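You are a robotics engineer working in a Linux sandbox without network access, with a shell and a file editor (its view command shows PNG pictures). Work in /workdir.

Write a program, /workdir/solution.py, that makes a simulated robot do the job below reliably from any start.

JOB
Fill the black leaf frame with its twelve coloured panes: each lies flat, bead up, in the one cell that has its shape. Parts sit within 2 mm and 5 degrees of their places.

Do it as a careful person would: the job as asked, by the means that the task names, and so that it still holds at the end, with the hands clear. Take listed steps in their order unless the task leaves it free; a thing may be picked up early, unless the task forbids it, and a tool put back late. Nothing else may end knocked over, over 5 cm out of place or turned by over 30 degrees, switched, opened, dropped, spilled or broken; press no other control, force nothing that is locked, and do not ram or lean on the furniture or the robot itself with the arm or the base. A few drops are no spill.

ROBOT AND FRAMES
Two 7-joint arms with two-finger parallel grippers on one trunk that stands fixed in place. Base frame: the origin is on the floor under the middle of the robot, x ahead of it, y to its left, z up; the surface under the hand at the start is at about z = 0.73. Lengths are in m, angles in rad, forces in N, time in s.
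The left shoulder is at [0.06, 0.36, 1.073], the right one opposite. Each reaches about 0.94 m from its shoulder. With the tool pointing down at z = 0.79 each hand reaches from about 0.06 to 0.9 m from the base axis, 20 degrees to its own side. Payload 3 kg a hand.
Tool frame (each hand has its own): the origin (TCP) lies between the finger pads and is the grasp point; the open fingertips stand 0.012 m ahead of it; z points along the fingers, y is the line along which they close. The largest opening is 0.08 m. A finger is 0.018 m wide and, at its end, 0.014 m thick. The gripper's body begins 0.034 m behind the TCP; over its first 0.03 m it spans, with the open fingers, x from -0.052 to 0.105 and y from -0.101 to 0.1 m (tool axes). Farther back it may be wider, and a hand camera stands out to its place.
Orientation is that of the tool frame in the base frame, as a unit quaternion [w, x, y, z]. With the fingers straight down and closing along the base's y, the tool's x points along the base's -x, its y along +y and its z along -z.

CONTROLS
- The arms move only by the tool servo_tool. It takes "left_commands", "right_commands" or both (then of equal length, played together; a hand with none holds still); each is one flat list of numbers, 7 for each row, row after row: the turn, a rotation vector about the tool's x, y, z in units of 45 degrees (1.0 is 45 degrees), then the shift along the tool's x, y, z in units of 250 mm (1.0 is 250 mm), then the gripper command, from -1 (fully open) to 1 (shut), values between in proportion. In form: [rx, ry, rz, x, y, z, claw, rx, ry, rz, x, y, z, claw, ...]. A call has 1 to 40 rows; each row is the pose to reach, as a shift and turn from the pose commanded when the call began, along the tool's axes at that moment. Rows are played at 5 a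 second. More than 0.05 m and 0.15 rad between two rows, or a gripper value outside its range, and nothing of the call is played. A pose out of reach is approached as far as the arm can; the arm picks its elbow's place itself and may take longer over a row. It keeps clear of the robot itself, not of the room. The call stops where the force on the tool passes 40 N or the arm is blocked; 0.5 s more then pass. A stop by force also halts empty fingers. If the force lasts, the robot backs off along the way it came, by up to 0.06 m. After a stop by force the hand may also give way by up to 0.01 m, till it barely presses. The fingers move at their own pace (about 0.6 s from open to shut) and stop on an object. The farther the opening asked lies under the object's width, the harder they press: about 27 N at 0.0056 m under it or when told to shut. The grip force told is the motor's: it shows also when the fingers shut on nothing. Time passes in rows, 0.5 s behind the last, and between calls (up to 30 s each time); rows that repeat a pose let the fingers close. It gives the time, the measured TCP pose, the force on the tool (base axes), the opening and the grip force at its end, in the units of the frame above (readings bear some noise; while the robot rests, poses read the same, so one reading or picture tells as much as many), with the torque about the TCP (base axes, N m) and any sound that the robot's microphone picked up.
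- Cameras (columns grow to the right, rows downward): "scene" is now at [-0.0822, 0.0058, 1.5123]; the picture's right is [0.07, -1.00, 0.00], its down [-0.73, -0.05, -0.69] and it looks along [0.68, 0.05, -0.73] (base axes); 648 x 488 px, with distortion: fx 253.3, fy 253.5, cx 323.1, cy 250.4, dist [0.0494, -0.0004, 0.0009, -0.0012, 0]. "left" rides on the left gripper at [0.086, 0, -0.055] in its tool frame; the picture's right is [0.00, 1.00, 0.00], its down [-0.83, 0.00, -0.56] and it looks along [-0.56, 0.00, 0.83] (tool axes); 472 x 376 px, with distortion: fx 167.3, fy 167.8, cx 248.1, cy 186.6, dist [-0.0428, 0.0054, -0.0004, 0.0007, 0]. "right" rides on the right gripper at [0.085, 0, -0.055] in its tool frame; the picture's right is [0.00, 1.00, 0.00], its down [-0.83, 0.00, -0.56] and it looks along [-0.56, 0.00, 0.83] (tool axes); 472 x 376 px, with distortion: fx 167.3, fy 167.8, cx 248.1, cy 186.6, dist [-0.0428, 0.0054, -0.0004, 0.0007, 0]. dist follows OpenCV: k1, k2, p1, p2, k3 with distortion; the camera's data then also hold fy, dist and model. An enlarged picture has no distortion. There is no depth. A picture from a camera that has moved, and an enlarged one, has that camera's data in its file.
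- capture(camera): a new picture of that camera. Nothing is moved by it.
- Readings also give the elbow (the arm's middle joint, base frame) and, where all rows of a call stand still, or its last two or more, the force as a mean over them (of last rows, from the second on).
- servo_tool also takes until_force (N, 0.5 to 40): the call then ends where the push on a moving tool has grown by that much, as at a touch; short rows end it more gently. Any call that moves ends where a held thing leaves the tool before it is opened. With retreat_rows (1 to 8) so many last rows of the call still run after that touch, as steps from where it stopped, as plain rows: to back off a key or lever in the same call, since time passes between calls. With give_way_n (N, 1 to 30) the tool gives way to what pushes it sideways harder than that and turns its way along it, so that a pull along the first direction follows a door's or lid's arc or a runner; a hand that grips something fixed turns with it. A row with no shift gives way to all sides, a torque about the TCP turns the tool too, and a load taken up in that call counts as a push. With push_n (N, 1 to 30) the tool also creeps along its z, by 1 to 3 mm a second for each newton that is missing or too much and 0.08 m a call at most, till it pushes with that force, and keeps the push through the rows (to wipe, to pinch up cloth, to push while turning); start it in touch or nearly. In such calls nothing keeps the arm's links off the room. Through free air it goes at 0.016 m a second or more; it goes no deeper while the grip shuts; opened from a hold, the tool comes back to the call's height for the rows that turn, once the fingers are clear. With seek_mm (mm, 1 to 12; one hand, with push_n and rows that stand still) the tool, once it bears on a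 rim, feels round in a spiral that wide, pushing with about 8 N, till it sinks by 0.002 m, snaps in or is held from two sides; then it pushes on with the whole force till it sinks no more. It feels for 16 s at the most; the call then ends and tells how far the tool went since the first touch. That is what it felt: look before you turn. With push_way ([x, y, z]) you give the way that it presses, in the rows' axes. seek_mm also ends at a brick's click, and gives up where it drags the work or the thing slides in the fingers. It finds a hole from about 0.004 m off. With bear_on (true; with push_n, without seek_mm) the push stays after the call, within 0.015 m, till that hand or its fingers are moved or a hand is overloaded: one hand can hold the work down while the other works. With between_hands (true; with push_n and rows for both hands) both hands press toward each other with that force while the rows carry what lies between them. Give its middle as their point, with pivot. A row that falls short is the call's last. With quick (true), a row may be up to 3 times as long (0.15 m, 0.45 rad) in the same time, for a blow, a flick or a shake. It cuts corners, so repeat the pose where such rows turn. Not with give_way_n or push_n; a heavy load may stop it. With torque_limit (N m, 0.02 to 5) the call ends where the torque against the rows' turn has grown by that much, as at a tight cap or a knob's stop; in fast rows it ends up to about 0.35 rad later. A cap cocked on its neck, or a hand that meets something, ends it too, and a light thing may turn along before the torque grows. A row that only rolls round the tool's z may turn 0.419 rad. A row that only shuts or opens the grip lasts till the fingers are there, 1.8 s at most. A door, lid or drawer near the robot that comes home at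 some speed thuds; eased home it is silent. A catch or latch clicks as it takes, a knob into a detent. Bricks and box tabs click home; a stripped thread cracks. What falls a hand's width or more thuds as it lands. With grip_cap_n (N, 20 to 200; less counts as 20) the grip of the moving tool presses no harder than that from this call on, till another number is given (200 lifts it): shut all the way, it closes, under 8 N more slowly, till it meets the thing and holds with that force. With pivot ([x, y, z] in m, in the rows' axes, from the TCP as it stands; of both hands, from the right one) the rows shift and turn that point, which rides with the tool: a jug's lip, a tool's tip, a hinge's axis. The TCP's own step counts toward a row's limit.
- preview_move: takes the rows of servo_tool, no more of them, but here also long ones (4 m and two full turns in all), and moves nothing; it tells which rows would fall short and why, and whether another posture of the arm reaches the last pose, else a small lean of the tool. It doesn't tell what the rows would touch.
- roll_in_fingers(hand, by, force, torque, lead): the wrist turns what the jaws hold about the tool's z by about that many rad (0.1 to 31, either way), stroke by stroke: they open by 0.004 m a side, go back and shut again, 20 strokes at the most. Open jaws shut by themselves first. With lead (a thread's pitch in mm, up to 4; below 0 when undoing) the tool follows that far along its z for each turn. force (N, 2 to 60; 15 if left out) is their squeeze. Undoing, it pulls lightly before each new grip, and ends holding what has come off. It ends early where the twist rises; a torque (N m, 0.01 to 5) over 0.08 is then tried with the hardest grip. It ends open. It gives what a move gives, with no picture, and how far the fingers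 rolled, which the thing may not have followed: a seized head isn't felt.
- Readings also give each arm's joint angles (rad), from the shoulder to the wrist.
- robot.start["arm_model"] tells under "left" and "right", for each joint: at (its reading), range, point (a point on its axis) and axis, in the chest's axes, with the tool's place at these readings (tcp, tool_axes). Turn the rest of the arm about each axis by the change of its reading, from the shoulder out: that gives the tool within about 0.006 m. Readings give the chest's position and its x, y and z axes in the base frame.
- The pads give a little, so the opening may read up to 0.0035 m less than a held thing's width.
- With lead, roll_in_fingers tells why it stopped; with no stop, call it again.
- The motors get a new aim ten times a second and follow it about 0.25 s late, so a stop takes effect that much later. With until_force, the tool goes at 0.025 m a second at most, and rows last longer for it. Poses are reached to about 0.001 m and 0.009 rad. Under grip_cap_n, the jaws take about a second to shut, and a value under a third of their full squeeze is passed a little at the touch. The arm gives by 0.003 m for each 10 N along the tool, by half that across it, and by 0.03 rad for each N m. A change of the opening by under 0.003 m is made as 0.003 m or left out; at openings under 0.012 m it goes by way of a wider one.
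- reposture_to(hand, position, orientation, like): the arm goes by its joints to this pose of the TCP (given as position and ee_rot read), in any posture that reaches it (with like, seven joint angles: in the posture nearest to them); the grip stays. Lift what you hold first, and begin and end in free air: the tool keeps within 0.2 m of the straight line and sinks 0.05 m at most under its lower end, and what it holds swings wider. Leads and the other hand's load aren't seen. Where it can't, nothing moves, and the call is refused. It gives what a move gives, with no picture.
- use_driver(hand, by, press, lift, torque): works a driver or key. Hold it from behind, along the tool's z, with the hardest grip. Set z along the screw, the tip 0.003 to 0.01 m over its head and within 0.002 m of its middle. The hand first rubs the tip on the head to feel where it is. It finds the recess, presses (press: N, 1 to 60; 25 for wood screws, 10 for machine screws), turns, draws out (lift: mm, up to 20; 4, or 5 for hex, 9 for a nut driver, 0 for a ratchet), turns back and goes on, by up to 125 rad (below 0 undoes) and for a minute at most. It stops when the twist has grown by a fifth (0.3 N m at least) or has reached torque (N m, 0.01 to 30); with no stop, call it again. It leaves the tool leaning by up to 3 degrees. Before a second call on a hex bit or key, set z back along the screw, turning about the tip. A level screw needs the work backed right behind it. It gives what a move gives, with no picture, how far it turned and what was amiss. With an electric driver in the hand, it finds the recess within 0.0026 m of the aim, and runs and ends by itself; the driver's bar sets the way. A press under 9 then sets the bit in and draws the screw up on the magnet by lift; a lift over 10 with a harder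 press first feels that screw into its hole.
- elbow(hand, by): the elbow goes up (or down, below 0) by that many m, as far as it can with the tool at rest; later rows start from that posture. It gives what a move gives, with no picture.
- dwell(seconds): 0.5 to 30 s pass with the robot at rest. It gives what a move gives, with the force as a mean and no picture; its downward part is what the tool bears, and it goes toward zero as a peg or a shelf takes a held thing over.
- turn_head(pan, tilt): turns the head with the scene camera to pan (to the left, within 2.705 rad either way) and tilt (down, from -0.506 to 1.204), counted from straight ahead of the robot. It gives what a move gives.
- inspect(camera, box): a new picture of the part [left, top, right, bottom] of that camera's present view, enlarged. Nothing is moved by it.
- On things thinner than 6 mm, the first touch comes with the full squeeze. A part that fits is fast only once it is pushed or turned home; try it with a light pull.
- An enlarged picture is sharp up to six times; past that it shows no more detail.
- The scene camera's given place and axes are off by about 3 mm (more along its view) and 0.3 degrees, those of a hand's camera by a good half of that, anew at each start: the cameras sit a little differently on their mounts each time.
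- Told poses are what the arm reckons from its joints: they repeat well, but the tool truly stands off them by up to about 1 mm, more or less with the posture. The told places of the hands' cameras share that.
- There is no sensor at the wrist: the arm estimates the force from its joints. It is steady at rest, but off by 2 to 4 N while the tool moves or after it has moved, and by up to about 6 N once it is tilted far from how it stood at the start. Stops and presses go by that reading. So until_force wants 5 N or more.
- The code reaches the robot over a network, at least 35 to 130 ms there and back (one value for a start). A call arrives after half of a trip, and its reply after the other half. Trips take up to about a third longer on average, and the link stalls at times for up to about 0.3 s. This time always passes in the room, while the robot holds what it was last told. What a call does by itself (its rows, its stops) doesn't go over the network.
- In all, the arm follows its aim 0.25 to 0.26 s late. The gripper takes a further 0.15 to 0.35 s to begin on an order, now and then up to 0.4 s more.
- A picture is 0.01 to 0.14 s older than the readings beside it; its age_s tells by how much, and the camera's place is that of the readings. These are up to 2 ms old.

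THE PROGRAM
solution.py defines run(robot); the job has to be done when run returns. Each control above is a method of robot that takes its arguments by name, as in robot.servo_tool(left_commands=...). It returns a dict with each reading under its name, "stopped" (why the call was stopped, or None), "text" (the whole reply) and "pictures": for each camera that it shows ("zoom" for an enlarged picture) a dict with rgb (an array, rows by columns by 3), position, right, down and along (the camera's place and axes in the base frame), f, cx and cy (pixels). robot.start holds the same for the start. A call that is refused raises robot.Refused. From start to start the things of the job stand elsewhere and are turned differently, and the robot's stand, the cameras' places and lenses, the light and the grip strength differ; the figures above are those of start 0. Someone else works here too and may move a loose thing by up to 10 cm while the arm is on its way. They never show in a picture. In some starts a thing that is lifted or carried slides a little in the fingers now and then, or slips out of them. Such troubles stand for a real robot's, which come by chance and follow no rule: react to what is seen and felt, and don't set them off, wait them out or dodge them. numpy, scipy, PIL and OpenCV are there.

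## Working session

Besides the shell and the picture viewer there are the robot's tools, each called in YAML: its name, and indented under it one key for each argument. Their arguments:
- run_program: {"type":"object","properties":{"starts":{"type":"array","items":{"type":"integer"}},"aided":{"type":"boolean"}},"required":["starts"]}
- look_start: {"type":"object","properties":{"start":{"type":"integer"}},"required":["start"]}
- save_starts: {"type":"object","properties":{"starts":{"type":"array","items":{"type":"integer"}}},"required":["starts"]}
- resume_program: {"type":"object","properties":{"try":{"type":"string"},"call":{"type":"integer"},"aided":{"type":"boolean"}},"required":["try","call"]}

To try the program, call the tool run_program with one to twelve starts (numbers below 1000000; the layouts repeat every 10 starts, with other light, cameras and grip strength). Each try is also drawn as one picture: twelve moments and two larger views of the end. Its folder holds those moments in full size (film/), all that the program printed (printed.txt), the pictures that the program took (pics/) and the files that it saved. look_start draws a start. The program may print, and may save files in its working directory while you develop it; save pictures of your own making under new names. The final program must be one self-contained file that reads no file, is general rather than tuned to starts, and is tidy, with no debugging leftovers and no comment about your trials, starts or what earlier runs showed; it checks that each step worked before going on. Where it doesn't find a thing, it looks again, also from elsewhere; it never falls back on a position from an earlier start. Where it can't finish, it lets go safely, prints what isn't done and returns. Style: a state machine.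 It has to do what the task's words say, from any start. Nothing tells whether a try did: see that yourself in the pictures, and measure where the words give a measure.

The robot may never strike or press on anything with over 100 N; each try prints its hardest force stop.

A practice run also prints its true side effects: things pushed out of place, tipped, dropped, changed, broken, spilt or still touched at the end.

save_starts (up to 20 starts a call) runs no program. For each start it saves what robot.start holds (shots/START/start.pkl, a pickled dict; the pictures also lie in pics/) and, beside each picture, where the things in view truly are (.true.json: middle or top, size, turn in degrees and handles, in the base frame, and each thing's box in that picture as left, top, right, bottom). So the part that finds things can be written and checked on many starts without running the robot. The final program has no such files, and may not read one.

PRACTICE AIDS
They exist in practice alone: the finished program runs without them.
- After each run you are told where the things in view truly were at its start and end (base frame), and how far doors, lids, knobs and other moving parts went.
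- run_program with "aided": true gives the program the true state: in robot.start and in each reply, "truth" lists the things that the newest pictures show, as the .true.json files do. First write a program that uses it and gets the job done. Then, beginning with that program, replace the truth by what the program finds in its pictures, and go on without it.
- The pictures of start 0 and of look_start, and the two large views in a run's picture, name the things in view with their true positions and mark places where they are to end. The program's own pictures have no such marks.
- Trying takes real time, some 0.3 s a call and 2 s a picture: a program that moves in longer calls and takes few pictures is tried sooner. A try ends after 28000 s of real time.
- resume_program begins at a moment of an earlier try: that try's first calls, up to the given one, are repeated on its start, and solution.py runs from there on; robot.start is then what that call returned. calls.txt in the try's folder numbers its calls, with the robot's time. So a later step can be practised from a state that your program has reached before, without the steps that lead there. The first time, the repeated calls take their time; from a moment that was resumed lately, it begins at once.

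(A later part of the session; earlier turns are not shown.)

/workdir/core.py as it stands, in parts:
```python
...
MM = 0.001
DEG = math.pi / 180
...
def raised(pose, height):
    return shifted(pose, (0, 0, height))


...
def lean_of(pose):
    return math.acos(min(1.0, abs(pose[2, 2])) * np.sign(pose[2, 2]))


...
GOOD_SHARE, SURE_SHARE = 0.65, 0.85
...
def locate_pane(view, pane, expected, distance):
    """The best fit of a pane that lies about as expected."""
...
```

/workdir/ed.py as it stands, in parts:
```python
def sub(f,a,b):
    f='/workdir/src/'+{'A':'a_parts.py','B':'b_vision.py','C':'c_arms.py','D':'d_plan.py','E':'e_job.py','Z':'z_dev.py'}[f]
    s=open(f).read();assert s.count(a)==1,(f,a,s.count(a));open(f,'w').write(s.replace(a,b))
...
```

```bash
cd /workdir && cat src/e_job.py src/z_dev.py; cat ed.py build.py lg.sh
```

```text
# --------------------------------------------------------------------------------- the job
MOST_TRIES, MOST_REVIEWS = 14, 5
LINE_UP_HEIGHT = CELL_DEPTH + 2.5 * MM
ENTRY_HEIGHT = 1.6 * MM
TOUCH_FORCE = 10
LOOKOUTS = [(0.48, 0.2), (0.74, 0.2), (0.48, -0.2), (0.74, -0.2)]
# How far a pane's pose may be off: as held and after sliding (both in the tool's axes), and in its cell.
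HELD = spread_of(0.3 * MM, 0.4 * MM, 0.3 * MM, 0.005, 0.006, 0.01)
SLID = spread_of(2.5 * MM, 0.5 * MM, 2.5 * MM, 0.01, 0.1, 0.04)
IN_CELL = spread_of(1 * MM, 1 * MM, 1.5 * MM, 0.05, 0.05, 0.03)


class Stuck(Exception):
    """The job can't go on safely."""


class Job:
    """The state machine. Each state is a method that returns the next one."""

    def __init__(self, robot):
        self.robot = robot
        self.arms = [Arm(robot, "left"), Arm(robot, "right")]
        self.arm = None             # the arm over the table; the other one is parked
        self.frame = flat_pose(WORK_MIDDLE, TABLE_Z + CELL_FLOOR, 0)
        self.is_frame_known = False
        self.scene_error = None     # what the scene camera's places lack, once known
        self.loose = {}             # poses of the panes that aren't in yet, where known
        self.seated = set()
        self.vacated = []           # places on the table where panes have lain
        self.plan = None
        self.grip = None            # the held pane's pose in the tool's axes
        self.fallen = None          # the pane that slipped out of the fingers last
        self.tries = Counter()
        self.searches = self.wide_searches()
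        self.is_reviewed = False

    def run(self):
        state = self.choose
        while state:
            try:
                state = state()
            except (self.robot.Refused, Stuck) as reason:
                print(f"Giving up: {reason}")
                state = None if state == self.finish else self.finish
        for pane in self.open_panes():
            print(f"Not done: the {pane.name} isn't in its cell.")

    # ---- what is known
    @property
    def pane(self):
        return self.plan.pane

    @property
    def table_z(self):
        return self.frame[2, 3] - CELL_FLOOR

    def seat_of(self, pane):
        return self.frame @ pane.seat

    def open_panes(self):
        return [pane for pane in PANES if pane not in self.seated]

    def missing_panes(self):
        return [pane for pane in self.open_panes() if pane not in self.loose]

    def others(self, pane):
        """The poses of all panes but this one."""
        poses = {**self.loose, **{other: self.seat_of(other) for other in PANES if other in self.seated}}
        return {other: pose for other, pose in poses.items() if other is not pane}

    def beads_around(self, pane):
        return beads_of(self.others(pane).values())

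    def stages(self, pane):
        """Poses for the pane on places that are known to be level and free."""
        border = placed(self.frame, at_height(BORDER_RIM[0], 0))[:, :2]
        outlines = [placed(pose, at_height(other.rim[0], 0))[:, :2] for other, pose in self.others(pane).items()]
        taken = np.concatenate([border, *outlines])
        free = [xy for xy in self.vacated if np.linalg.norm(taken - xy, axis=1).min() > pane.radius + 15 * MM]
        free = [xy for xy in free if any(math.dist(xy, arm.shoulder[:2]) < UPRIGHT_REACH for arm in self.arms)]
        free.sort(key=lambda xy: math.dist(xy, self.loose[pane][:2, 3]))
        return [flat_pose(xy, self.table_z, yaw * DEG) for xy in free[:4] for yaw in range(0, 360, 30)]

    def wide_searches(self):
        return [self.survey, *(partial(self.sweep, xy) for xy in LOOKOUTS), self.survey]

    def renew_searches(self):
        """Lines up the ways to look for the next thing that goes missing, the nearest first."""
        self.searches = [partial(self.look_around, height) for height in (0.11, 0.16)] + self.wide_searches()

    # ---- looking
    def look_at(self, pane, *poses):
        return self.arm.look(np.concatenate([placed(pose, around(pane.centre, pane.radius + 10 * MM)) for pose in poses]))

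    def look_for_frame(self, views):
        if not self.is_frame_known:
            fit = find_frame(views, self.open_panes(), self.table_z)
            self.note("find frame", fit.share, fit.count, fit.pose[:3, 3] / MM)
            if fit.share > 0.45 and fit.count > 80:
                self.frame = flat_pose(fit.pose[:2, 3], self.frame[2, 3], yaw_of(fit.pose))
                self.is_frame_known = True

    def look_under_hand(self, half_size):
        """Looks for what is missing; a pane whose shape isn't seen is supposed to be at a patch of its colour."""
        spot = np.r_[self.arm.aim[:2, 3], self.table_z + 5 * MM]
        view, _ = self.arm.look(around(spot, 1.2 * half_size))
        self.look_for_frame([view])
        for pane in self.missing_panes():
            view.discount(pane.colour, self.others(pane))
        self.loose.update(find_panes([view], self.missing_panes(), spot - (0, 0, 5 * MM), half_size))
        for pane in self.missing_panes():
            view.discount(pane.colour, self.others(pane))
            patch = next(colour_patches(view, pane.colour, spot + (0, 0, 7 * MM), half_size), None)
            self.note("patch", patch)
            if patch is not None:
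                self.loose[pane] = flat_pose(patch, patch[2], 0)

    def locate(self, view, pane, expected):
        fit = locate_pane(view, pane, expected, 20 * MM)
        self.note("look", fit.share, fit.count, step_between(expected, fit.pose) / MM)
        if fit.share < SURE_SHARE:
            view.discount(pane.colour, self.others(pane))
            fit = best_of([fit, locate_fallen_pane(view, pane, np.r_[expected[:2, 3], self.table_z])])
            self.note("fallen", fit.share, fit.count, fit.pose[:3, 3] / MM, lean_of(fit.pose) / DEG)
        return fit

    def fit_frame_in(self, view, searches):
        held = {} if self.grip is None else {self.pane: self.arm.pose @ self.grip}
        hidden = view.panes_mask({**self.loose, **held})
        hidden |= view.mask(np.eye(4), solids=[placed(self.seat_of(pane), BEAD) for pane in self.seated])
        return best_of([fit_frame(view, self.open_panes(), self.frame, lying(1 * MM, 0.002), search, hidden)
                        for search in searches])

    def measure_frame(self, view):
        """Measures the frame in this view, or in a wider one if this one shows too little of it."""
        searches = (1 * MM, 2.5 * MM, 7 * MM)
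        fit = self.fit_frame_in(view, searches)
        if fit.share < SURE_SHARE or fit.count < 70:
            self.note("  narrow", fit.share, fit.count)
            fit = best_of([fit, self.fit_frame_in(self.arm.look(around(self.frame[:3, 3], 0.09))[0], searches)])
        self.note("  frame", fit.share, fit.count, step_between(self.frame, fit.pose) / MM, np.sqrt(np.diag(fit.covariance))[:3] / MM)
        if fit.share > GOOD_SHARE:
            self.frame = fit.pose
        return fit.share > GOOD_SHARE

    def measure_grip(self, view, tool):
        pane, guess, axes = self.pane, tool @ self.grip, np.kron(np.eye(2), self.grip[:3, :3])
        held, slid = axes.T @ HELD @ axes, axes.T @ SLID @ axes
        fit = fit_pane(view, pane, guess, held, 0.8 * MM, by_colour=False)
        if fit.share < SURE_SHARE:
            moved = best_of([fit, fit_pane(view, pane, guess, slid, 4 * MM)])
            moved = improved(view, pane, moved, slid, slid, 60)
            self.note("  slid?", fit.share, moved.share)
            fit = moved if moved.share > fit.share + 0.06 else fit
        self.note("  grip", fit.share, fit.count, (np.linalg.inv(tool) @ fit.pose)[:3, 3] / MM, axes @ step_between(guess, fit.pose) / MM)
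        if fit.share > GOOD_SHARE:
            self.grip = np.linalg.inv(tool) @ fit.pose
        return fit.share > GOOD_SHARE

    def is_seated(self, view, pane):
        """Whether the pane's top is seen level, and where it is when the pane lies in its cell."""
        seat, top = self.seat_of(pane), at_height(pane.outline, THICKNESS)
        beads = view.mask(np.eye(4), solids=[placed(pose, BEAD) for pose in self.others(pane).values()])
        fit = best_of([fit_pane(view, pane, seat, IN_CELL, search, beads, CELL_DEPTH - 0.5 * MM, by_colour)
                       for search, by_colour in ((1 * MM, False), (2 * MM, True))])
        eye, seen = placed(np.linalg.inv(seat), view.eye), placed(np.linalg.inv(seat) @ fit.pose, top)
        offset = np.linalg.norm(eye + (seen - eye) * (THICKNESS - eye[2]) / (seen - eye)[:, 2:] - top, axis=1).max()
        self.note("seated", PANES.index(pane), fit.share, fit.count, offset / MM, np.ptp(seen[:, 2]) / MM, (seen[:, 2].mean() - THICKNESS) / MM)
        return fit.share > 0.5 and offset < 2.2 * MM

    def note(self, *values):
        pass

    # ---- moving
    def rise_clear(self):
        return self.arm.rise_to(self.table_z + HOVER + BEAD_TOP)

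    def park(self):
        for arm in self.arms:
            if not arm.park(straight=arm is not self.arm):
                raise Stuck(f"the {arm.name} arm doesn't get out of the way")
        self.arm = None

    def use(self, arm):
        if arm is not self.arm:
            self.park()
            self.arm = arm
        arm.claw = 1 - OPENING / 0.04

    def hover(self, xy, height, heading=0.0, tilt=0.0):
        return self.rise_clear() and self.arm.travel(shifted(tilted(heading, tilt), (*xy, self.table_z + height)))

    def let_go(self):
        self.arm.grip(OPENING)
        self.grip = None
        self.arm.rise_to(self.arm.aim[2, 3] + HOVER)

    def carrying_pose(self, pose):
        """The tool's pose with the held pane at carrying height over this pose of it."""
        lowest = placed(pose, self.pane.corners)[:, 2].min()
        return raised(pose, self.table_z + CARRY_HEIGHT - lowest) @ np.linalg.inv(self.grip)

    def goal(self, plan):
        return self.seat_of(plan.pane) if plan.stage is None else plan.stage

    def plans(self):
        """The ways to go on, the best first. A pane that has fallen goes before the others."""
        panes = [pane for pane in self.loose if self.tries[pane] < MOST_TRIES]
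        for group in ([pane for pane in panes if pane is self.fallen and self.tries[pane] < MOST_TRIES / 2], panes):
            cases = [(self.arms, pane, self.loose[pane], self.seat_of(pane), self.beads_around(pane)) for pane in group]
            plans = sorted((plan for case in cases for plan in direct_plans(*case)), key=self.rank)
            yield from [plan for plan in plans if plan.cost + self.wear(plan) < 1][:20]
            for arms, pane, pose, seat, beads in cases:
                plans += staged_plans(arms, pane, pose, seat, beads, self.stages(pane)) + drag_plans(arms, pane, pose, beads)
            yield from sorted(plans, key=self.rank)[:60]

    def wear(self, plan):
        return 0.3 * self.tries[plan.pane, plan.hold.heading]

    def rank(self, plan):
        """Cheap plans go first, those near the hand and those with a hold that hasn't been tried."""
        way = math.dist(self.loose[plan.pane][:2, 3], plan.arm.aim[:2, 3])
        return plan.cost + self.wear(plan) + 0.5 * (plan.arm is not self.arm) + 0.5 * way

    def is_playable(self, plan):
        """Whether the arm can follow the whole plan; the other arm makes way for it first."""
        arm, poses = plan.arm, (self.loose[plan.pane], self.goal(plan))
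        if self.arm not in (None, arm):
            self.park()
        start, end, over_start, over_end = (over(pose, height) @ plan.hold.pose for height in (0, HOVER) for pose in poses)
        return arm.would_reach(arm.route(arm.aim, over_start) + [start, over_start]
                               + arm.route(over_start, over_end, is_loaded=True) + [end])

    # ---- states
    def choose(self):
        """Looks for what is missing; then picks the next pane, and the arm and the hold for it."""
        if self.searches and (self.missing_panes() or not self.is_frame_known):
            return self.searches.pop(0)
        if not self.is_frame_known:
            return self.finish
        if self.arm and self.arm.is_wound_up:
            self.park()
        self.plan = next(filter(self.is_playable, self.plans()), None)
        if self.plan is None:
            return self.finish if self.is_reviewed or self.tries[self.review] >= MOST_REVIEWS else self.review
        self.use(self.plan.arm)
        return self.approach if self.arm.is_calibrated else self.calibrate

    def survey(self):
        """Looks over the table with the scene camera."""
        self.park()
        camera = self.robot.start["pictures"]["scene"]
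        (near, right), (far, left) = WORK_MIDDLE - WORK_HALF_SIZE, WORK_MIDDLE + WORK_HALF_SIZE
        boxes = [zoom_box(camera, camera_pose(camera), box_corners((near, far), strip, [TABLE_Z]))
                 for strip in ((right, WORK_MIDDLE[1] + 0.07), (WORK_MIDDLE[1] - 0.07, left))]
        views = [View(self.robot.inspect(camera="scene", box=box)["pictures"]["zoom"]) for box in boxes]
        if self.scene_error is not None:
            for view in views:
                view.pose = shifted(view.pose, self.scene_error)
        self.look_for_frame(views)
        seated = [placed(self.seat_of(pane), pane.centre) for pane in self.seated]
        self.loose.update(find_panes(views, self.open_panes(), (*WORK_MIDDLE, self.table_z), WORK_HALF_SIZE, seated))
        return self.choose

    def look_around(self, height):
        """Looks down with the hand's camera from over the place where the hand is."""
        if self.arm:
            self.arm.rise_to(self.table_z + height)
            self.look_under_hand(0.15)
        return self.choose

    def sweep(self, xy):
        """Looks down with a hand's camera from a lookout."""
        self.use(self.arms[xy[1] < 0])
        self.hover(xy, 0.2)
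        self.look_under_hand(0.24)
        return self.choose

    def calibrate(self):
        """Looks at the frame from several sides to learn how the hand's camera is mounted."""
        arm, sightings = self.arm, []
        middle = arm.bearing(self.frame) + arm.side * ROLL_MIDDLE
        for turn, tilt in ((115, 0), (0, 0), (0, 30), (-115, 0)):
            self.hover(self.frame[:2, 3], 75 * MM, middle + arm.side * turn * DEG, tilt * DEG)
            view, _ = arm.look(around(self.frame[:3, 3], 0.075))
            fit = self.fit_frame_in(view, (3 * MM, 6 * MM, 14 * MM))
            self.note("calibrate", fit.share, fit.count, fit.pose[:3, 3] / MM)
            if fit.share > GOOD_SHARE:
                sightings.append((arm.pose, view, fit))
        rough, frame = self.frame, arm.calibrate(sightings) if len(sightings) >= 3 else None
        if frame is None:
            self.is_frame_known = False
            return self.choose if self.searches else self.finish
        self.frame = frame
        self.note("mount", step_between(np.eye(4), arm.mount) / MM, arm.camera_in_tool[:3, 3] / MM, arm.reading_error / MM, self.frame[:3, 3] / MM, arm.miss)
        if self.scene_error is None:
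            self.scene_error = frame[:3, 3] - rough[:3, 3]
            self.loose = {pane: shifted(pose, self.scene_error) for pane, pose in self.loose.items()}
            self.renew_searches()
        return self.choose

    def approach(self):
        """Goes over the pane and looks at it from there."""
        arm, pane, hold, expected = self.arm, self.pane, self.plan.hold, self.loose[self.pane]
        self.tries.update([pane, (pane, hold.heading)])
        if not (self.rise_clear() and arm.travel(over(expected, HOVER) @ hold.pose)):
            return self.choose
        view, _ = self.look_at(pane, expected)
        del self.loose[pane]
        if math.dist(expected[:2, 3], self.seat_of(pane)[:2, 3]) < 20 * MM and self.is_seated(view, pane):
            self.seated.add(pane)
            return self.choose
        fit = self.locate(view, pane, expected)
        if fit.share < GOOD_SHARE:
            return self.choose
        self.loose[pane] = fit.pose
        if not self.missing_panes():
            self.renew_searches()
        before, now = (hand_cost(arm, pose @ hold.pose, self.beads_around(pane)) for pose in (expected, fit.pose))
        change = np.abs(step_between(expected, fit.pose))
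        if now > before + 0.5 or change[:3].max() > 12 * MM or change[3:5].max() > 0.1:
            return self.choose
        return self.grasp if hold.is_grip else self.drag

    def drag(self):
        """Draws the pane nearer with the shut fingertips pressed lightly on its glass."""
        arm, pose = self.arm, self.loose[self.pane]
        start, shift = raised(pose, -1.5 * MM) @ self.plan.hold.pose, self.plan.stage[:3, 3] - pose[:3, 3]
        arm.grip(0)
        rows = [raised(start, height * MM) for height in (22, 14, 8, 4, 2, 0, 0)]
        rows += [shifted(start, part * shift * (1, 1, 0)) for part in np.linspace(0, 1, 11)]
        arm.follow(arm.line(arm.aim, rows[0]) + rows[1:])
        self.note("drag", arm.reading[arm.name + "_force"], step_between(arm.aim, arm.pose) / MM)
        self.loose[self.pane] = shifted(pose, arm.pose[:3, 3] - start[:3, 3])
        self.loose[self.pane][2, 3] = pose[2, 3]
        self.rise_clear()
        return self.choose

    def grasp(self):
        """Takes the pane by its bead."""
        arm, pose = self.arm, self.loose[self.pane]
        rows = [over(pose, height * MM) @ self.plan.hold.pose for height in (22, 14, 7, 3, 0, 0)]
        self.is_reviewed = False
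        if not arm.follow(arm.line(arm.aim, rows[0]) + rows[1:], until_force=TOUCH_FORCE) or not arm.is_at(rows[-1]):
            return self.choose
        arm.grip(0)
        if not arm.holds_bead:
            arm.grip(OPENING)
            return self.choose
        self.grip = np.linalg.inv(arm.pose) @ pose
        self.grip[1, 3] = 0
        if abs(pose[2, 3] - self.table_z) < 1 * MM:
            self.vacated.append(pose[:2, 3])
        return self.carry

    def carry(self):
        """Lifts the pane over the other beads and brings it over its cell or over the stage."""
        arm = self.arm
        arrived = (arm.rise_to(self.carrying_pose(arm.pose @ self.grip)[2, 3]) and arm.holds_bead
                   and arm.travel(self.carrying_pose(self.goal(self.plan))))
        if not arm.holds_bead:
            return self.recover
        if self.plan.stage is not None:
            return self.set_down
        return self.align if arrived else self.put_back

    def put_back(self):
        """Gives up this hold: the pane goes back to where it was taken from."""
        self.plan = self.plan._replace(stage=self.loose[self.pane])
        return self.carry

    def set_down(self):
        """Lays the pane on the stage."""
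        arm = self.arm
        self.measure_grip(*self.look_at(self.pane, arm.pose @ self.grip))
        rows = [raised(self.plan.stage, height * MM) @ np.linalg.inv(self.grip) for height in (20, 12, 6, 3, 0, 0)]
        arm.follow(arm.line(arm.aim, rows[0]) + rows[1:], until_force=TOUCH_FORCE)
        if not arm.holds_bead:
            return self.recover
        self.loose[self.pane] = arm.pose @ self.grip
        self.let_go()
        return self.choose

    def recover(self):
        """The pane has slipped out of the fingers and has to be looked for."""
        self.fallen = self.pane
        del self.loose[self.pane]
        self.let_go()
        self.renew_searches()
        return self.choose

    def align(self):
        """Lines the pane up just over its cell, by pictures that show both."""
        arm, pane = self.arm, self.pane
        for attempt in range(8):
            view, tool = self.look_at(pane, arm.pose @ self.grip, self.seat_of(pane))
            if not self.measure_grip(view, tool):
                return self.put_back
            self.is_frame_known = self.measure_frame(view)
            seat, in_hand = self.seat_of(pane), np.linalg.inv(self.grip)
            if not self.is_frame_known or hand_cost(arm, seat @ in_hand, self.beads_around(pane)) == math.inf:
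                return self.put_back
            error = misfit(pane, tool @ self.grip, seat)
            self.note("align", error / MM, step_between(seat, tool @ self.grip) / MM)
            if attempt > 0 and error < (0.35 + 0.04 * attempt) * MM:
                break
            # The arm ignores very small steps, so each correction goes by way of a lift and a twist.
            goal = raised(seat, LINE_UP_HEIGHT) @ in_hand
            swing = raised(seat, LINE_UP_HEIGHT + 12 * MM) @ make_pose(turn=(0, 0, 0.05)) @ in_hand
            arm.follow(arm.line(arm.aim, swing) + [swing, raised(goal, 6 * MM), raised(goal, 3 * MM), goal, goal])
            if not arm.holds_bead:
                return self.recover
        return self.insert

    def insert(self):
        """Lowers the pane into its cell; if it bears on a lead, it is lifted and lined up anew."""
        arm = self.arm
        start, way = arm.aim, LINE_UP_HEIGHT - ENTRY_HEIGHT
        is_free = arm.follow([raised(start, -part * way) for part in (0.5, 1, 1, 1)])
        lag = arm.pose[2, 3] - arm.aim[2, 3]
        self.note("insert", lag / MM, arm.reading[arm.name + "_force"])
        if not arm.holds_bead:
            return self.recover
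        if lag > 1.1 * MM or not is_free:
            self.tries[self.pane] += 1
            arm.rise_to(start[2, 3] + 10 * MM)
            if not arm.holds_bead:
                return self.recover
            return self.align if self.tries[self.pane] % 3 else self.put_back
        arm.follow([raised(arm.aim, -ENTRY_HEIGHT)] * 2)
        self.note("floor", (arm.pose[2, 3] - arm.aim[2, 3]) / MM, arm.reading[arm.name + "_force"])
        self.let_go()
        del self.loose[self.pane]
        self.seated.add(self.pane)
        return self.check

    def check(self):
        """Looks whether the pane lies in its cell."""
        view, _ = self.look_at(self.pane, self.seat_of(self.pane))
        self.measure_frame(view)
        self.verify(view, self.pane)
        return self.choose

    def verify(self, view, pane):
        if not self.is_seated(view, pane):
            self.seated.remove(pane)
            self.loose[pane], self.fallen = self.seat_of(pane), pane

    def review(self):
        """Looks at each pane in the frame once more; those that are left over are searched for anew."""
        self.tries[self.review] += 1
        self.loose, self.searches = {}, self.wide_searches()
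        if self.seated:
            self.use(self.arm or next(arm for arm in self.arms if arm.is_calibrated))
            self.hover(self.frame[:2, 3] + (0.03, 0), 0.09)
            self.is_frame_known = self.measure_frame(self.arm.look(around(self.frame[:3, 3], 0.09))[0])
        for pane in [pane for pane in PANES if pane in self.seated and self.is_frame_known]:
            self.verify(self.look_at(pane, self.seat_of(pane))[0], pane)
        self.is_reviewed = self.is_frame_known
        return self.choose

    def finish(self):
        """Lays down what is still held and moves the hands clear."""
        if self.grip is not None:
            lowest = placed(self.arm.pose @ self.grip, self.pane.corners)[:, 2].min()
            self.arm.travel(raised(self.arm.aim, self.table_z - lowest), straight=True, until_force=TOUCH_FORCE)
            self.let_go()
        self.park()


def run(robot):
    Job(robot).run()


# ======== development only
import pickle, traceback, time
LOG = []
OUT = []
_job = None
def _say(*v):
    def f(x):
        if isinstance(x, (float, np.floating)): return f"{x:.2f}"
        if isinstance(x, (np.ndarray, list)): return "[" + " ".join(f"{y:.2f}" for y in x) + "]"
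        return str(x)
    OUT.append(" ".join(map(f, v)))
_init = View.__init__
def _view_init(self, picture, mount=np.eye(4)):
    _init(self, picture, mount)
    j = _job
    pic = {k: v for k, v in picture.items() if k != "rgb"}
    pic["png"] = cv2.imencode(".png", picture["rgb"])[1]
    ix = PANES.index
    self.index = len(LOG)
    LOG.append(dict(pic=pic, mount=mount, state=j.state, pane=ix(j.plan.pane) if j.plan else None, frame=j.frame, grip=j.grip,
                    loose={ix(p): q for p, q in j.loose.items()}, seated=[ix(p) for p in j.seated],
                    arm=j.arm and j.arm.name, width=j.arm and j.arm.width, cit=j.arm and j.arm.camera_in_tool,
                    aim=j.arm and j.arm.aim, truth=TRUTH[0]))
    _say("   pic", self.index)
View.__init__ = _view_init
TRUTH = [None]
class _Robot:
    def __init__(s, r): s.r = r; s.start = r.start; s.Refused = r.Refused; s.n = 0; s.t = 0
    def __getattr__(s, k):
        def call(**kw):
            s.n += 1
            o = getattr(s.r, k)(**kw)
            s.t = o.get("time", s.t)
            if "truth" in o: TRUTH[0] = o["truth"]
            if o.get("stopped"): _say("   STOPPED call", s.n, o["stopped"])
            if k == "preview_move" and any("short" in q for q in o): _say("   preview short", o["text"][:200])
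            return o
        return call
DROP = 0.5
def _dropping_carry(self):
    arm = self.arm
    if self.plan.stage is None and self.tries[self.pane] < 4 and RNG.random() < DROP:
        arm.rise_to(self.carrying_pose(arm.pose @ self.grip)[2, 3])
        rows = arm.route(arm.aim, self.carrying_pose(self.goal(self.plan)))
        if len(rows) > 25: arm.follow(rows[:-20]); rows = rows[-20:]
        rows = rows + [rows[-1]]
        beads = np.array([q[:2, 3] for q in self.others(self.pane).values()])
        near = [i for i, q in enumerate(rows) if np.linalg.norm(beads - q[:2, 3], axis=1).min() < 0.03]
        k = max(0, int(RNG.choice(near)) - 1) if near else int(RNG.uniform(0.3, 1) * (len(rows) - 2))
        rows = rows[:k + 4]
        c = arm.commands(rows)
        for i in range(k, len(rows)): c[arm.name + "_commands"][7 * i + 6] = 0.55
        arm.claw = 0.55
        arm.reading = self.robot.servo_tool(**c)
        arm.aim = arm.pose if arm.reading["stopped"] else rows[-1]
        _say("   FORCED DROP", arm.pose[:3, 3] / MM)
        return self.recover
    return _carry(self)
_carry = Job.carry
_dropping_carry.__name__ = "carry"
Job.carry = _dropping_carry
def run(robot):
    global _job, RNG
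    RNG = np.random.default_rng(int(robot.start["pictures"]["scene"]["rgb"].sum()))
    r = _Robot(robot)
    j = _job = Job(r)
    j.note = lambda *v: _say("  ", *v)
    state = j.choose
    count = Counter()
    try:
        while state:
            j.state = getattr(state, "func", state).__name__; count[j.state] += 1
            p = j.plan
            _say(j.state, "call", r.n, "t", r.t, "cpu", time.process_time(), *(["J", np.array(j.arm.reading[j.arm.name + "_joint angles"])] if j.arm and j.state in ("choose", "carry", "set_down") else []), *(("pane", PANES.index(p.pane), p.arm.name, "h", round(p.hold.heading / DEG), "tilt", round(p.hold.tilt / DEG), "cost", p.cost, "" if p.stage is None else p.stage[:2, 3]) if p and j.state == "approach" else ()))
            state = state()
        if FINAL_SURVEY:
            j.state = "survey"; j.is_frame_known = False; j.survey()
    except Exception:
        OUT.append(traceback.format_exc()); print(traceback.format_exc()[-600:])
    open("log.txt", "w").write("\n".join(OUT) + "\n")
    pickle.dump(LOG, open("log.pkl", "wb"))
    print("open", [PANES.index(p) for p in j.open_panes()], {k: v for k, v in count.items() if k in ("survey", "approach", "look_around", "sweep", "recover", "insert", "check", "put_back", "set_down", "review")})
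FINAL_SURVEY = True
def sub(f,a,b):
    f='/workdir/src/'+{'A':'a_parts.py','B':'b_vision.py','C':'c_arms.py','D':'d_plan.py','E':'e_job.py','Z':'z_dev.py'}[f]
    s=open(f).read();assert s.count(a)==1,(f,a,s.count(a));open(f,'w').write(s.replace(a,b))
def between(f,a,b,new):
    f='/workdir/src/'+{'A':'a_parts.py','B':'b_vision.py','C':'c_arms.py','D':'d_plan.py','E':'e_job.py','Z':'z_dev.py'}[f]
    s=open(f).read();assert s.count(a)==1,(f,a,s.count(a));i=s.index(a);j=s.index(b,i+1) if b else len(s);open(f,'w').write(s[:i]+new+s[j:])
import glob,sys
s=''.join(open(f).read() for f in sorted(glob.glob('/workdir/src/[a-y]_*.py')))
s=s.replace('#NODES#\n',open('/workdir/src/nodes.txt').read()).rstrip('\n')+'\n'
open('/workdir/core.py','w').write(s)
if len(sys.argv)>1:
    if sys.argv[1]=='dev': s+=open('/workdir/src/z_dev.py').read()
    open('/workdir/solution.py','w').write(s)
#!/bin/bash
# digest of a run's log
f=runs/$1/log.txt
grep -E "FORCED|STOPPED|preview short|patch|fallen|^put_back|^sweep|^survey|find frame|narrow|mount|Error" $f | sed -E 's/row ([0-9]+)(, [0-9]+)*/row \1/' | cut -c1-${2:-130}
```

```bash
cd /workdir && cat > e1.py <<'EOF'
from ed import *
sub('E','''        return fit.share > 0.5 and offset < 2.2 * MM
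''','''        if fit.share < 0.55 or offset > 2.2 * MM:
            return False
        return fit.share > SURE_SHARE or locate_pane(view, pane, raised(seat, 2 * MM), 20 * MM).share < fit.share + 0.13
''')
sub('E','''"""Whether the pane's top is seen level, and where it is when the pane lies in its cell."""''',
 '''"""Whether the pane's top is seen where it is when the pane lies in its cell, and no better elsewhere."""''')
sub('E','''        if fit.share < GOOD_SHARE:
            return self.choose
        self.loose[pane] = fit.pose
''','''        if fit.share < GOOD_SHARE or lean_of(fit.pose) > MOST_LEAN:
            return self.choose
        self.loose[pane] = fit.pose
''')
sub('E','''TOUCH_FORCE = 10
''','''TOUCH_FORCE = 10
MOST_LEAN = 55 * DEG
''')
EOF
python e1.py && python build.py dev && python -c "import solution" && ls runs
```

```text
002_start0
003_start2
004_start2
005_start0
006_start0
006_start11
006_start16
006_start19
006_start3
006_start4
006_start5
006_start7
006_start8
007_start0
008_start0
009_start0
010_start21
010_start27
010_start34
011_start18
011_start37
011_start42
012_start28
012_start47
012_start53
012_start65
012_start76
012_start89
```

run_program:
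  starts: [89,65,47,53]
  aided: true

```text
start 89: the program ran to its end; ended at 658 s after 403 calls; force stops 0; side effects: none; picture: runs/013_start89/film.png
truly, at the start (base frame, m): leaf pane middle [0.514, -0.142, 0.739], turned 30.0 degrees; leaf pane middle [0.698, 0.209, 0.739], turned -151.0 degrees; leaf pane middle [0.702, -0.253, 0.739], turned 144.0 degrees; leaf pane middle [0.913, 0.184, 0.739], turned 132.0 degrees; leaf pane middle [0.891, -0.161, 0.739], turned -78.0 degrees; leaf pane middle [0.711, 0.279, 0.739], turned 87.0 degrees; leaf pane middle [0.694, -0.173, 0.739], turned 37.0 degrees; leaf pane middle [0.826, 0.222, 0.739], turned 33.0 degrees; leaf pane middle [0.531, 0.259, 0.739], turned 124.0 degrees; leaf pane middle [0.603, -0.188, 0.739], turned -85.0 degrees; leaf pane middle [0.506, 0.092, 0.739], turned 58.0 degrees; leaf pane middle [0.836, -0.27, 0.74], turned 86.0 degrees; leaf frame middle [0.71, 0.009, 0.736], turned -90.0 degrees; large silicone mat middle [0.71, 0.01, 0.731], turned -90.0 degrees; letter s block middle [0.675, 0.385, 0.742], turned -65.0 degrees; letter n block middle [0.61, 0.445, 0.742], turned -165.0 degrees
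truly, at the end (base frame, m): leaf pane middle [0.654, -0.04, 0.745], turned -90.0 degrees; leaf pane middle [0.681, -0.048, 0.745], turned -91.0 degrees; leaf pane middle [0.723, -0.049, 0.745], turned -90.0 degrees; leaf pane middle [0.734, -0.039, 0.745], turned -90.0 degrees; leaf pane middle [0.761, -0.007, 0.745], turned -90.0 degrees; leaf pane middle [0.763, 0.03, 0.745], turned -90.0 degrees; leaf pane middle [0.729, 0.06, 0.745], turned -90.0 degrees; leaf pane middle [0.717, 0.067, 0.745], turned -90.0 degrees; leaf pane middle [0.68, 0.061, 0.745], turned -90.0 degrees; leaf pane middle [0.652, 0.058, 0.745], turned -89.0 degrees; leaf pane middle [0.68, 0.01, 0.745], turned -90.0 degrees; leaf pane middle [0.624, 0.003, 0.745], turned -90.0 degrees; brass lock middle [0.6, 0.535, 0.741], turned -75.0 degrees; letter n block middle [0.61, 0.445, 0.742], turned -165.0 degrees; iron chase middle [0.69, 0.61, 0.742], turned -90.0 degrees; letter s block middle [0.675, 0.385, 0.742], turned -65.0 degrees
open [] {'survey': 1, 'approach': 30, 'recover': 11, 'look_around': 11, 'insert': 11, 'check': 11, 'set_down': 2, 'review': 1}

start 65: the program ran to its end; ended at 636 s after 400 calls; force stops 0; side effects: none; picture: runs/013_start65/film.png
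truly, at the start (base frame, m): leaf pane middle [0.452, -0.172, 0.739], turned -10.0 degrees; leaf pane middle [0.654, 0.229, 0.739], turned -156.0 degrees; leaf pane middle [0.652, -0.203, 0.739], turned 144.0 degrees; leaf pane middle [0.897, 0.255, 0.739], turned 164.0 degrees; leaf pane middle [0.825, -0.112, 0.739], turned -80.0 degrees; leaf pane middle [0.654, 0.323, 0.739], turned 113.0 degrees; leaf pane middle [0.645, -0.125, 0.739], turned 38.0 degrees; leaf pane middle [0.786, 0.281, 0.739], turned 40.0 degrees; leaf pane middle [0.548, 0.328, 0.739], turned 66.0 degrees; leaf pane middle [0.538, -0.119, 0.739], turned -102.0 degrees; leaf pane middle [0.525, 0.229, 0.739], turned 77.0 degrees; leaf pane middle [0.801, -0.184, 0.74], turned 92.0 degrees; leaf frame middle [0.66, 0.059, 0.736], turned -90.0 degrees; large silicone mat middle [0.66, 0.06, 0.731], turned -90.0 degrees; letter s block middle [0.625, 0.435, 0.742], turned -65.0 degrees; letter n block middle [0.56, 0.495, 0.742], turned -165.0 degrees
truly, at the end (base frame, m): leaf pane middle [0.605, 0.009, 0.745], turned -90.0 degrees; leaf pane middle [0.632, 0.002, 0.745], turned -89.0 degrees; leaf pane middle [0.674, 0.001, 0.745], turned -90.0 degrees; leaf pane middle [0.685, 0.012, 0.745], turned -90.0 degrees; leaf pane middle [0.712, 0.043, 0.745], turned -90.0 degrees; leaf pane middle [0.714, 0.08, 0.745], turned -90.0 degrees; leaf pane middle [0.68, 0.109, 0.745], turned -90.0 degrees; leaf pane middle [0.668, 0.117, 0.745], turned -90.0 degrees; leaf pane middle [0.63, 0.112, 0.745], turned -90.0 degrees; leaf pane middle [0.603, 0.108, 0.745], turned -90.0 degrees; leaf pane middle [0.631, 0.06, 0.745], turned -90.0 degrees; leaf pane middle [0.574, 0.054, 0.745], turned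 -90.0 degrees; brass lock middle [0.55, 0.585, 0.741], turned -75.0 degrees; letter n block middle [0.56, 0.495, 0.742], turned -165.0 degrees; letter s block middle [0.625, 0.435, 0.742], turned -65.0 degrees; iron chase middle [0.64, 0.66, 0.742], turned -90.0 degrees
open [] {'survey': 1, 'approach': 28, 'insert': 13, 'check': 13, 'recover': 5, 'look_around': 5, 'set_down': 1, 'review': 2}

start 47: the program ran to its end; ended at 695 s after 415 calls; force stops 0; side effects: none; picture: runs/013_start47/film.png
truly, at the start (base frame, m): leaf pane middle [0.558, -0.264, 0.739], turned -3.0 degrees; leaf pane middle [0.701, 0.185, 0.739], turned -160.0 degrees; leaf pane middle [0.727, -0.258, 0.739], turned 144.0 degrees; leaf pane middle [0.876, 0.303, 0.739], turned 108.0 degrees; leaf pane middle [0.829, -0.157, 0.739], turned -98.0 degrees; leaf pane middle [0.696, 0.29, 0.739], turned 79.0 degrees; leaf pane middle [0.687, -0.174, 0.739], turned 39.0 degrees; leaf pane middle [0.822, 0.196, 0.739], turned 31.0 degrees; leaf pane middle [0.522, 0.19, 0.739], turned 123.0 degrees; leaf pane middle [0.505, -0.089, 0.739], turned -123.0 degrees; leaf pane middle [0.502, 0.087, 0.739], turned 49.0 degrees; leaf pane middle [0.922, -0.219, 0.74], turned 102.0 degrees; letter s block middle [0.675, 0.385, 0.742], turned -65.0 degrees; letter n block middle [0.61, 0.445, 0.742], turned -165.0 degrees; letter a block middle [0.75, 0.43, 0.742], turned 80.0 degrees; leaf frame middle [0.71, 0.009, 0.736], turned -90.0 degrees
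truly, at the end (base frame, m): leaf pane middle [0.655, -0.04, 0.745], turned -90.0 degrees; leaf pane middle [0.682, -0.048, 0.745], turned -89.0 degrees; leaf pane middle [0.723, -0.049, 0.745], turned -90.0 degrees; leaf pane middle [0.734, -0.039, 0.745], turned -90.0 degrees; leaf pane middle [0.761, -0.007, 0.745], turned -90.0 degrees; leaf pane middle [0.764, 0.029, 0.745], turned -90.0 degrees; leaf pane middle [0.729, 0.059, 0.745], turned -90.0 degrees; leaf pane middle [0.717, 0.067, 0.745], turned -90.0 degrees; leaf pane middle [0.679, 0.061, 0.745], turned -89.0 degrees; leaf pane middle [0.652, 0.058, 0.745], turned -90.0 degrees; leaf pane middle [0.681, 0.01, 0.745], turned -90.0 degrees; leaf pane middle [0.623, 0.004, 0.745], turned -89.0 degrees; brass lock middle [0.6, 0.535, 0.741], turned -75.0 degrees; letter n block middle [0.61, 0.445, 0.742], turned -165.0 degrees; iron chase middle [0.69, 0.61, 0.742], turned -90.0 degrees; letter s block middle [0.675, 0.385, 0.742], turned -65.0 degrees
open [] {'survey': 2, 'approach': 29, 'recover': 7, 'look_around': 7, 'insert': 12, 'check': 12, 'set_down': 1, 'review': 2}

start 53: the program ran to its end; ended at 1546 s after 760 calls; force stops 0; side effects: none; picture: runs/013_start53/film.png
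truly, at the start (base frame, m): leaf pane middle [0.498, -0.204, 0.739], turned 7.0 degrees; leaf pane middle [0.674, 0.261, 0.739], turned -139.0 degrees; leaf pane middle [0.652, -0.203, 0.739], turned 144.0 degrees; leaf pane middle [0.902, 0.278, 0.739], turned 160.0 degrees; leaf pane middle [0.774, -0.136, 0.739], turned -95.0 degrees; leaf pane middle [0.63, 0.34, 0.739], turned 104.0 degrees; leaf pane middle [0.645, -0.125, 0.739], turned 38.0 degrees; leaf pane middle [0.896, 0.125, 0.739], turned 22.0 degrees; leaf pane middle [0.508, 0.334, 0.739], turned 117.0 degrees; leaf pane middle [0.467, 0.007, 0.739], turned -127.0 degrees; leaf pane middle [0.487, 0.21, 0.739], turned 80.0 degrees; leaf pane middle [0.75, -0.23, 0.74], turned 91.0 degrees; letter s block middle [0.625, 0.435, 0.742], turned -65.0 degrees; letter n block middle [0.56, 0.495, 0.742], turned -165.0 degrees; letter a block middle [0.7, 0.48, 0.742], turned 80.0 degrees; leaf frame middle [0.66, 0.059, 0.736], turned -90.0 degrees
truly, at the end (base frame, m): leaf pane middle [0.606, 0.008, 0.745], turned -90.0 degrees; leaf pane middle [0.633, 0.0, 0.745], turned -90.0 degrees; leaf pane middle [0.674, -0.001, 0.745], turned -90.0 degrees; leaf pane middle [0.671, 0.068, 0.75], turned -123.0 degrees; leaf pane middle [0.713, 0.041, 0.745], turned -90.0 degrees; leaf pane middle [0.716, 0.077, 0.745], turned -90.0 degrees; leaf pane middle [0.682, 0.108, 0.745], turned -89.0 degrees; leaf pane middle [0.659, 0.069, 0.754], turned -84.0 degrees; leaf pane middle [0.588, 0.155, 0.743], turned -134.0 degrees; leaf pane middle [0.604, 0.106, 0.745], turned -91.0 degrees; leaf pane middle [0.632, 0.059, 0.745], turned -90.0 degrees; leaf pane middle [0.575, 0.052, 0.745], turned -91.0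 degrees; brass lock middle [0.55, 0.585, 0.741], turned -75.0 degrees; letter n block middle [0.56, 0.495, 0.742], turned -165.0 degrees; letter s block middle [0.625, 0.435, 0.742], turned -65.0 degrees; iron chase middle [0.64, 0.66, 0.742], turned -90.0 degrees
open [3, 6, 7, 8] {'survey': 11, 'approach': 72, 'insert': 15, 'check': 9, 'recover': 11, 'look_around': 23, 'sweep': 20, 'set_down': 5, 'review': 2, 'put_back': 3}
```

```bash
cd /workdir && cat show.py | head -30; grep -nE "FORCED|STOPPED|preview short|patch|fallen|^put_back|^approach|^review|seated|find frame|Error" runs/013_start53/log.txt | sed -E 's/ cpu [0-9.]+//; s/row ([0-9]+)(, [0-9]+)*/row \1/' | cut -c1-110 | head -110
```

```text
import sys
from viz import *
L=load(sys.argv[1]);ims=[]
for i in map(int,sys.argv[2:]):
    l=L[i];v,tool=getview(l);im=base(v)
    if l['grip'] is not None:
        p=PANES[l['pane']];g=tool@l['grip']
        draw(im,edge_pixels(v,g,*pane_edges(p,0,v,g)[:2])[0][::2],(0,255,255))
    if l['frame'] is not None:
        op=[p for k,p in enumerate(PANES) if k not in l['seated']]
        draw(im,edge_pixels(v,l['frame'],*frame_edges(op,v,l["frame"])[:2])[0][::2],(255,0,255))
    ims.append((f"{i} {l['state']} {l['pane']}",im))
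mont(ims,3,'m.png')
5:   find frame 0.95 2213 [622.64 54.66 737.27]
18:approach call 14 t 37.20 pane 9 left h 68 tilt 0 cost 0.06 
43:   seated 9 0.75 257 0.70 0.08 -0.03
45:approach call 31 t 59.60 pane 1 left h 68 tilt 0 cost 0.04 
50:   FORCED DROP [629.84 3.56 785.11]
56:approach call 42 t 74.80 pane 1 left h 248 tilt 0 cost 0.02 
61:   FORCED DROP [629.24 3.16 785.51]
67:approach call 54 t 92.80 pane 1 left h 112 tilt 0 cost 0.10 
70:   fallen 0.93 314 [640.45 53.57 740.25] 0.20
73:   FORCED DROP [628.84 2.56 785.21]
79:approach call 66 t 115.80 pane 1 left h 292 tilt 0 cost 0.09 
81:   seated 1 0.38 110 0.82 1.54 -0.34
84:approach call 70 t 123.80 pane 1 left h 22 tilt 0 cost 0.28 
86:   seated 1 0.43 78 1.88 2.32 0.66
109:   seated 1 0.69 243 0.41 0.24 0.17
111:approach call 88 t 145.60 pane 6 left h 248 tilt 0 cost 0.10 
131:   seated 6 0.66 310 0.67 0.12 0.31
133:approach call 103 t 165.70 pane 10 left h 292 tilt 0 cost 0.09 
153:   seated 10 0.78 240 0.28 0.08 0.06
155:approach call 120 t 199.60 pane 0 left h 248 tilt 0 cost 0.11 
160:   FORCED DROP [604.54 14.06 783.91]
166:approach call 131 t 222.00 pane 0 left h 68 tilt 0 cost 0.07 
187:   seated 0 0.75 308 0.27 0.30 0.18
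189:approach call 147 t 243.80 pane 5 left h 158 tilt 0 cost 0.35 
194:   FORCED DROP [699.14 99.16 784.21]
200:approach call 159 t 264.30 pane 5 left h 22 tilt 0 cost 0.05 
205:   FORCED DROP [706.54 96.36 783.71]
211:approach call 170 t 279.70 pane 5 left h 338 tilt 0 cost 0.07 
231:   seated 5 0.81 503 0.48 0.23 0.30
233:approach call 185 t 297.60 pane 8 left h 112 tilt 0 cost 0.50 
238:   FORCED DROP [619.94 122.16 784.71]
244:approach call 197 t 317.40 pane 8 left h 292 tilt 0 cost 0.05 
247:   fallen 0.83 122 [574.43 162.34 722.89] 66.16
252:approach call 203 t 337.50 pane 8 left h 68 tilt 0 cost 0.16 
255:   fallen 0.61 80 [586.43 157.96 747.68] 36.57
261:approach call 211 t 359.40 pane 8 left h 248 tilt 0 cost 0.17 
264:   fallen 0.41 71 [592.25 161.40 738.43] 29.11
268:   patch [0.59 0.16 0.74]
270:approach call 218 t 388.00 pane 8 left h 292 tilt 0 cost 0.07 
273:   fallen 0.62 188 [586.74 161.30 746.54] 44.76
278:approach call 223 t 401.50 pane 8 left h 112 tilt 0 cost 0.04 
281:   fallen 0.45 116 [594.33 164.98 726.78] 29.33
285:   patch [0.72 -0.05 0.74]
298:approach call 239 t 437.70 pane 8 right h 68 tilt 0 cost 0.18 
301:   fallen 0.42 66 [691.86 -66.25 752.14] 41.27
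305:   patch None
311:approach call 248 t 457.20 pane 2 right h 292 tilt 0 cost 0.10 
316:   FORCED DROP [663.11 -53.01 785.99]
322:approach call 259 t 484.20 pane 2 right h 112 tilt 0 cost 0.06 
350:   seated 2 0.85 360 0.44 0.22 -0.25
352:approach call 279 t 511.60 pane 4 right h 158 tilt 0 cost 0.04 
357:   FORCED DROP [710.01 46.39 785.39]
363:approach call 290 t 526.50 pane 4 right h 202 tilt 0 cost 0.05 
365:   seated 4 0.60 364 2.50 1.51 1.03
388:   seated 4 0.64 391 0.80 0.32 0.69
390:approach call 307 t 545.10 pane 11 right h 22 tilt 0 cost 0.10 
435:   seated 11 0.94 298 0.55 0.26 0.50
437:approach call 335 t 580.30 pane 8 right h 248 tilt 0 cost 0.17 
440:   fallen 0.71 27 [606.21 169.50 758.27] 72.46
445:approach call 341 t 602.70 pane 8 right h 112 tilt 0 cost 0.05 
448:   fallen 0.74 100 [592.15 160.45 729.57] 54.22
450:approach call 348 t 631.80 pane 3 left h 22 tilt 20 cost 2.11 [0.67 0.26]
459:approach call 360 t 655.00 pane 3 left h 112 tilt 0 cost 0.09 
464:   FORCED DROP [684.24 16.96 784.71]
469:   patch [0.69 0.05 0.74]
471:approach call 371 t 672.20 pane 3 left h 338 tilt 0 cost 0.62 
474:   fallen 0.56 153 [686.52 49.36 743.25] 34.24
478:   patch [0.69 0.05 0.74]
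480:approach call 376 t 685.80 pane 3 left h 158 tilt 0 cost 0.81 
483:   fallen 0.56 147 [691.18 48.00 747.01] 35.53
489:approach call 384 t 711.80 pane 8 left h 338 tilt 0 cost 0.98 
492:   fallen 0.57 88 [703.98 95.29 762.66] 12.08
496:   patch [0.59 0.16 0.74]
498:approach call 391 t 735.30 pane 8 left h 292 tilt 0 cost 0.07 
501:   fallen 0.61 188 [586.91 161.96 746.69] 44.43
506:approach call 396 t 750.40 pane 8 left h 158 tilt 0 cost 0.68 
509:   fallen 0.41 108 [574.63 160.57 751.54] 45.17
513:   patch [0.72 -0.02 0.74]
515:approach call 403 t 772.60 pane 8 right h 68 tilt 0 cost 0.18 
518:   fallen 0.32 26 [728.73 -20.05 759.87] 53.62
522:   patch [0.60 -0.05 0.74]
524:approach call 408 t 790.40 pane 8 right h 112 tilt 0 cost 0.07 
527:   fallen 0.50 115 [616.33 -57.35 740.44] 20.65
533:approach call 415 t 811.30 pane 7 left h 158 tilt 38 cost 2.42 [0.77 -0.13]
542:approach call 430 t 853.10 pane 7 right h 68 tilt 0 cost 0.07 
547:   FORCED DROP [658.31 119.99 785.39]
553:review call 441 t 872.60
557:   seated 0 0.83 256 0.63 1.11 0.13
559:   seated 1 0.77 280 0.44 0.28 1.04
561:   seated 2 0.77 291 0.98 0.38 0.58
563:   seated 4 0.88 152 0.90 1.10 -0.54
565:   seated 5 0.62 215 1.29 0.46 2.63
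567:   seated 6 0.40 195 0.78 0.26 -0.83
569:   seated 9 0.80 266 1.08 1.06 -0.18
571:   seated 10 0.68 177 0.64 0.26 0.21
573:   seated 11 0.90 223 0.35 0.28 0.10
581:   patch [0.69 0.05 0.74]
583:approach call 460 t 907.30 pane 6 left h 292 tilt 0 cost 0.41 
585:   seated 6 0.57 167 3.12 3.91 1.27
587:   fallen 0.63 232 [684.29 106.20 735.87] 0.40
591:   patch [0.59 0.16 0.74]
593:approach call 466 t 931.20 pane 6 left h 292 tilt 0 cost 0.42 
596:   fallen 0.55 173 [599.97 121.91 702.32] 43.33
600:   patch [0.72 -0.02 0.74]
602:approach call 472 t 956.40 pane 6 right h 112 tilt 0 cost 0.42 
605:   fallen 0.86 59 [712.47 -79.89 736.64] 21.64
607:approach call 475 t 961.30 pane 6 right h 112 tilt 0 cost 0.45 
610:   fallen 0.88 70 [692.84 -63.95 759.08] 55.27
614:   patch [0.66 -0.05 0.74]
616:approach call 480 t 985.40 pane 6 right h 112 tilt 0 cost 0.42 
```

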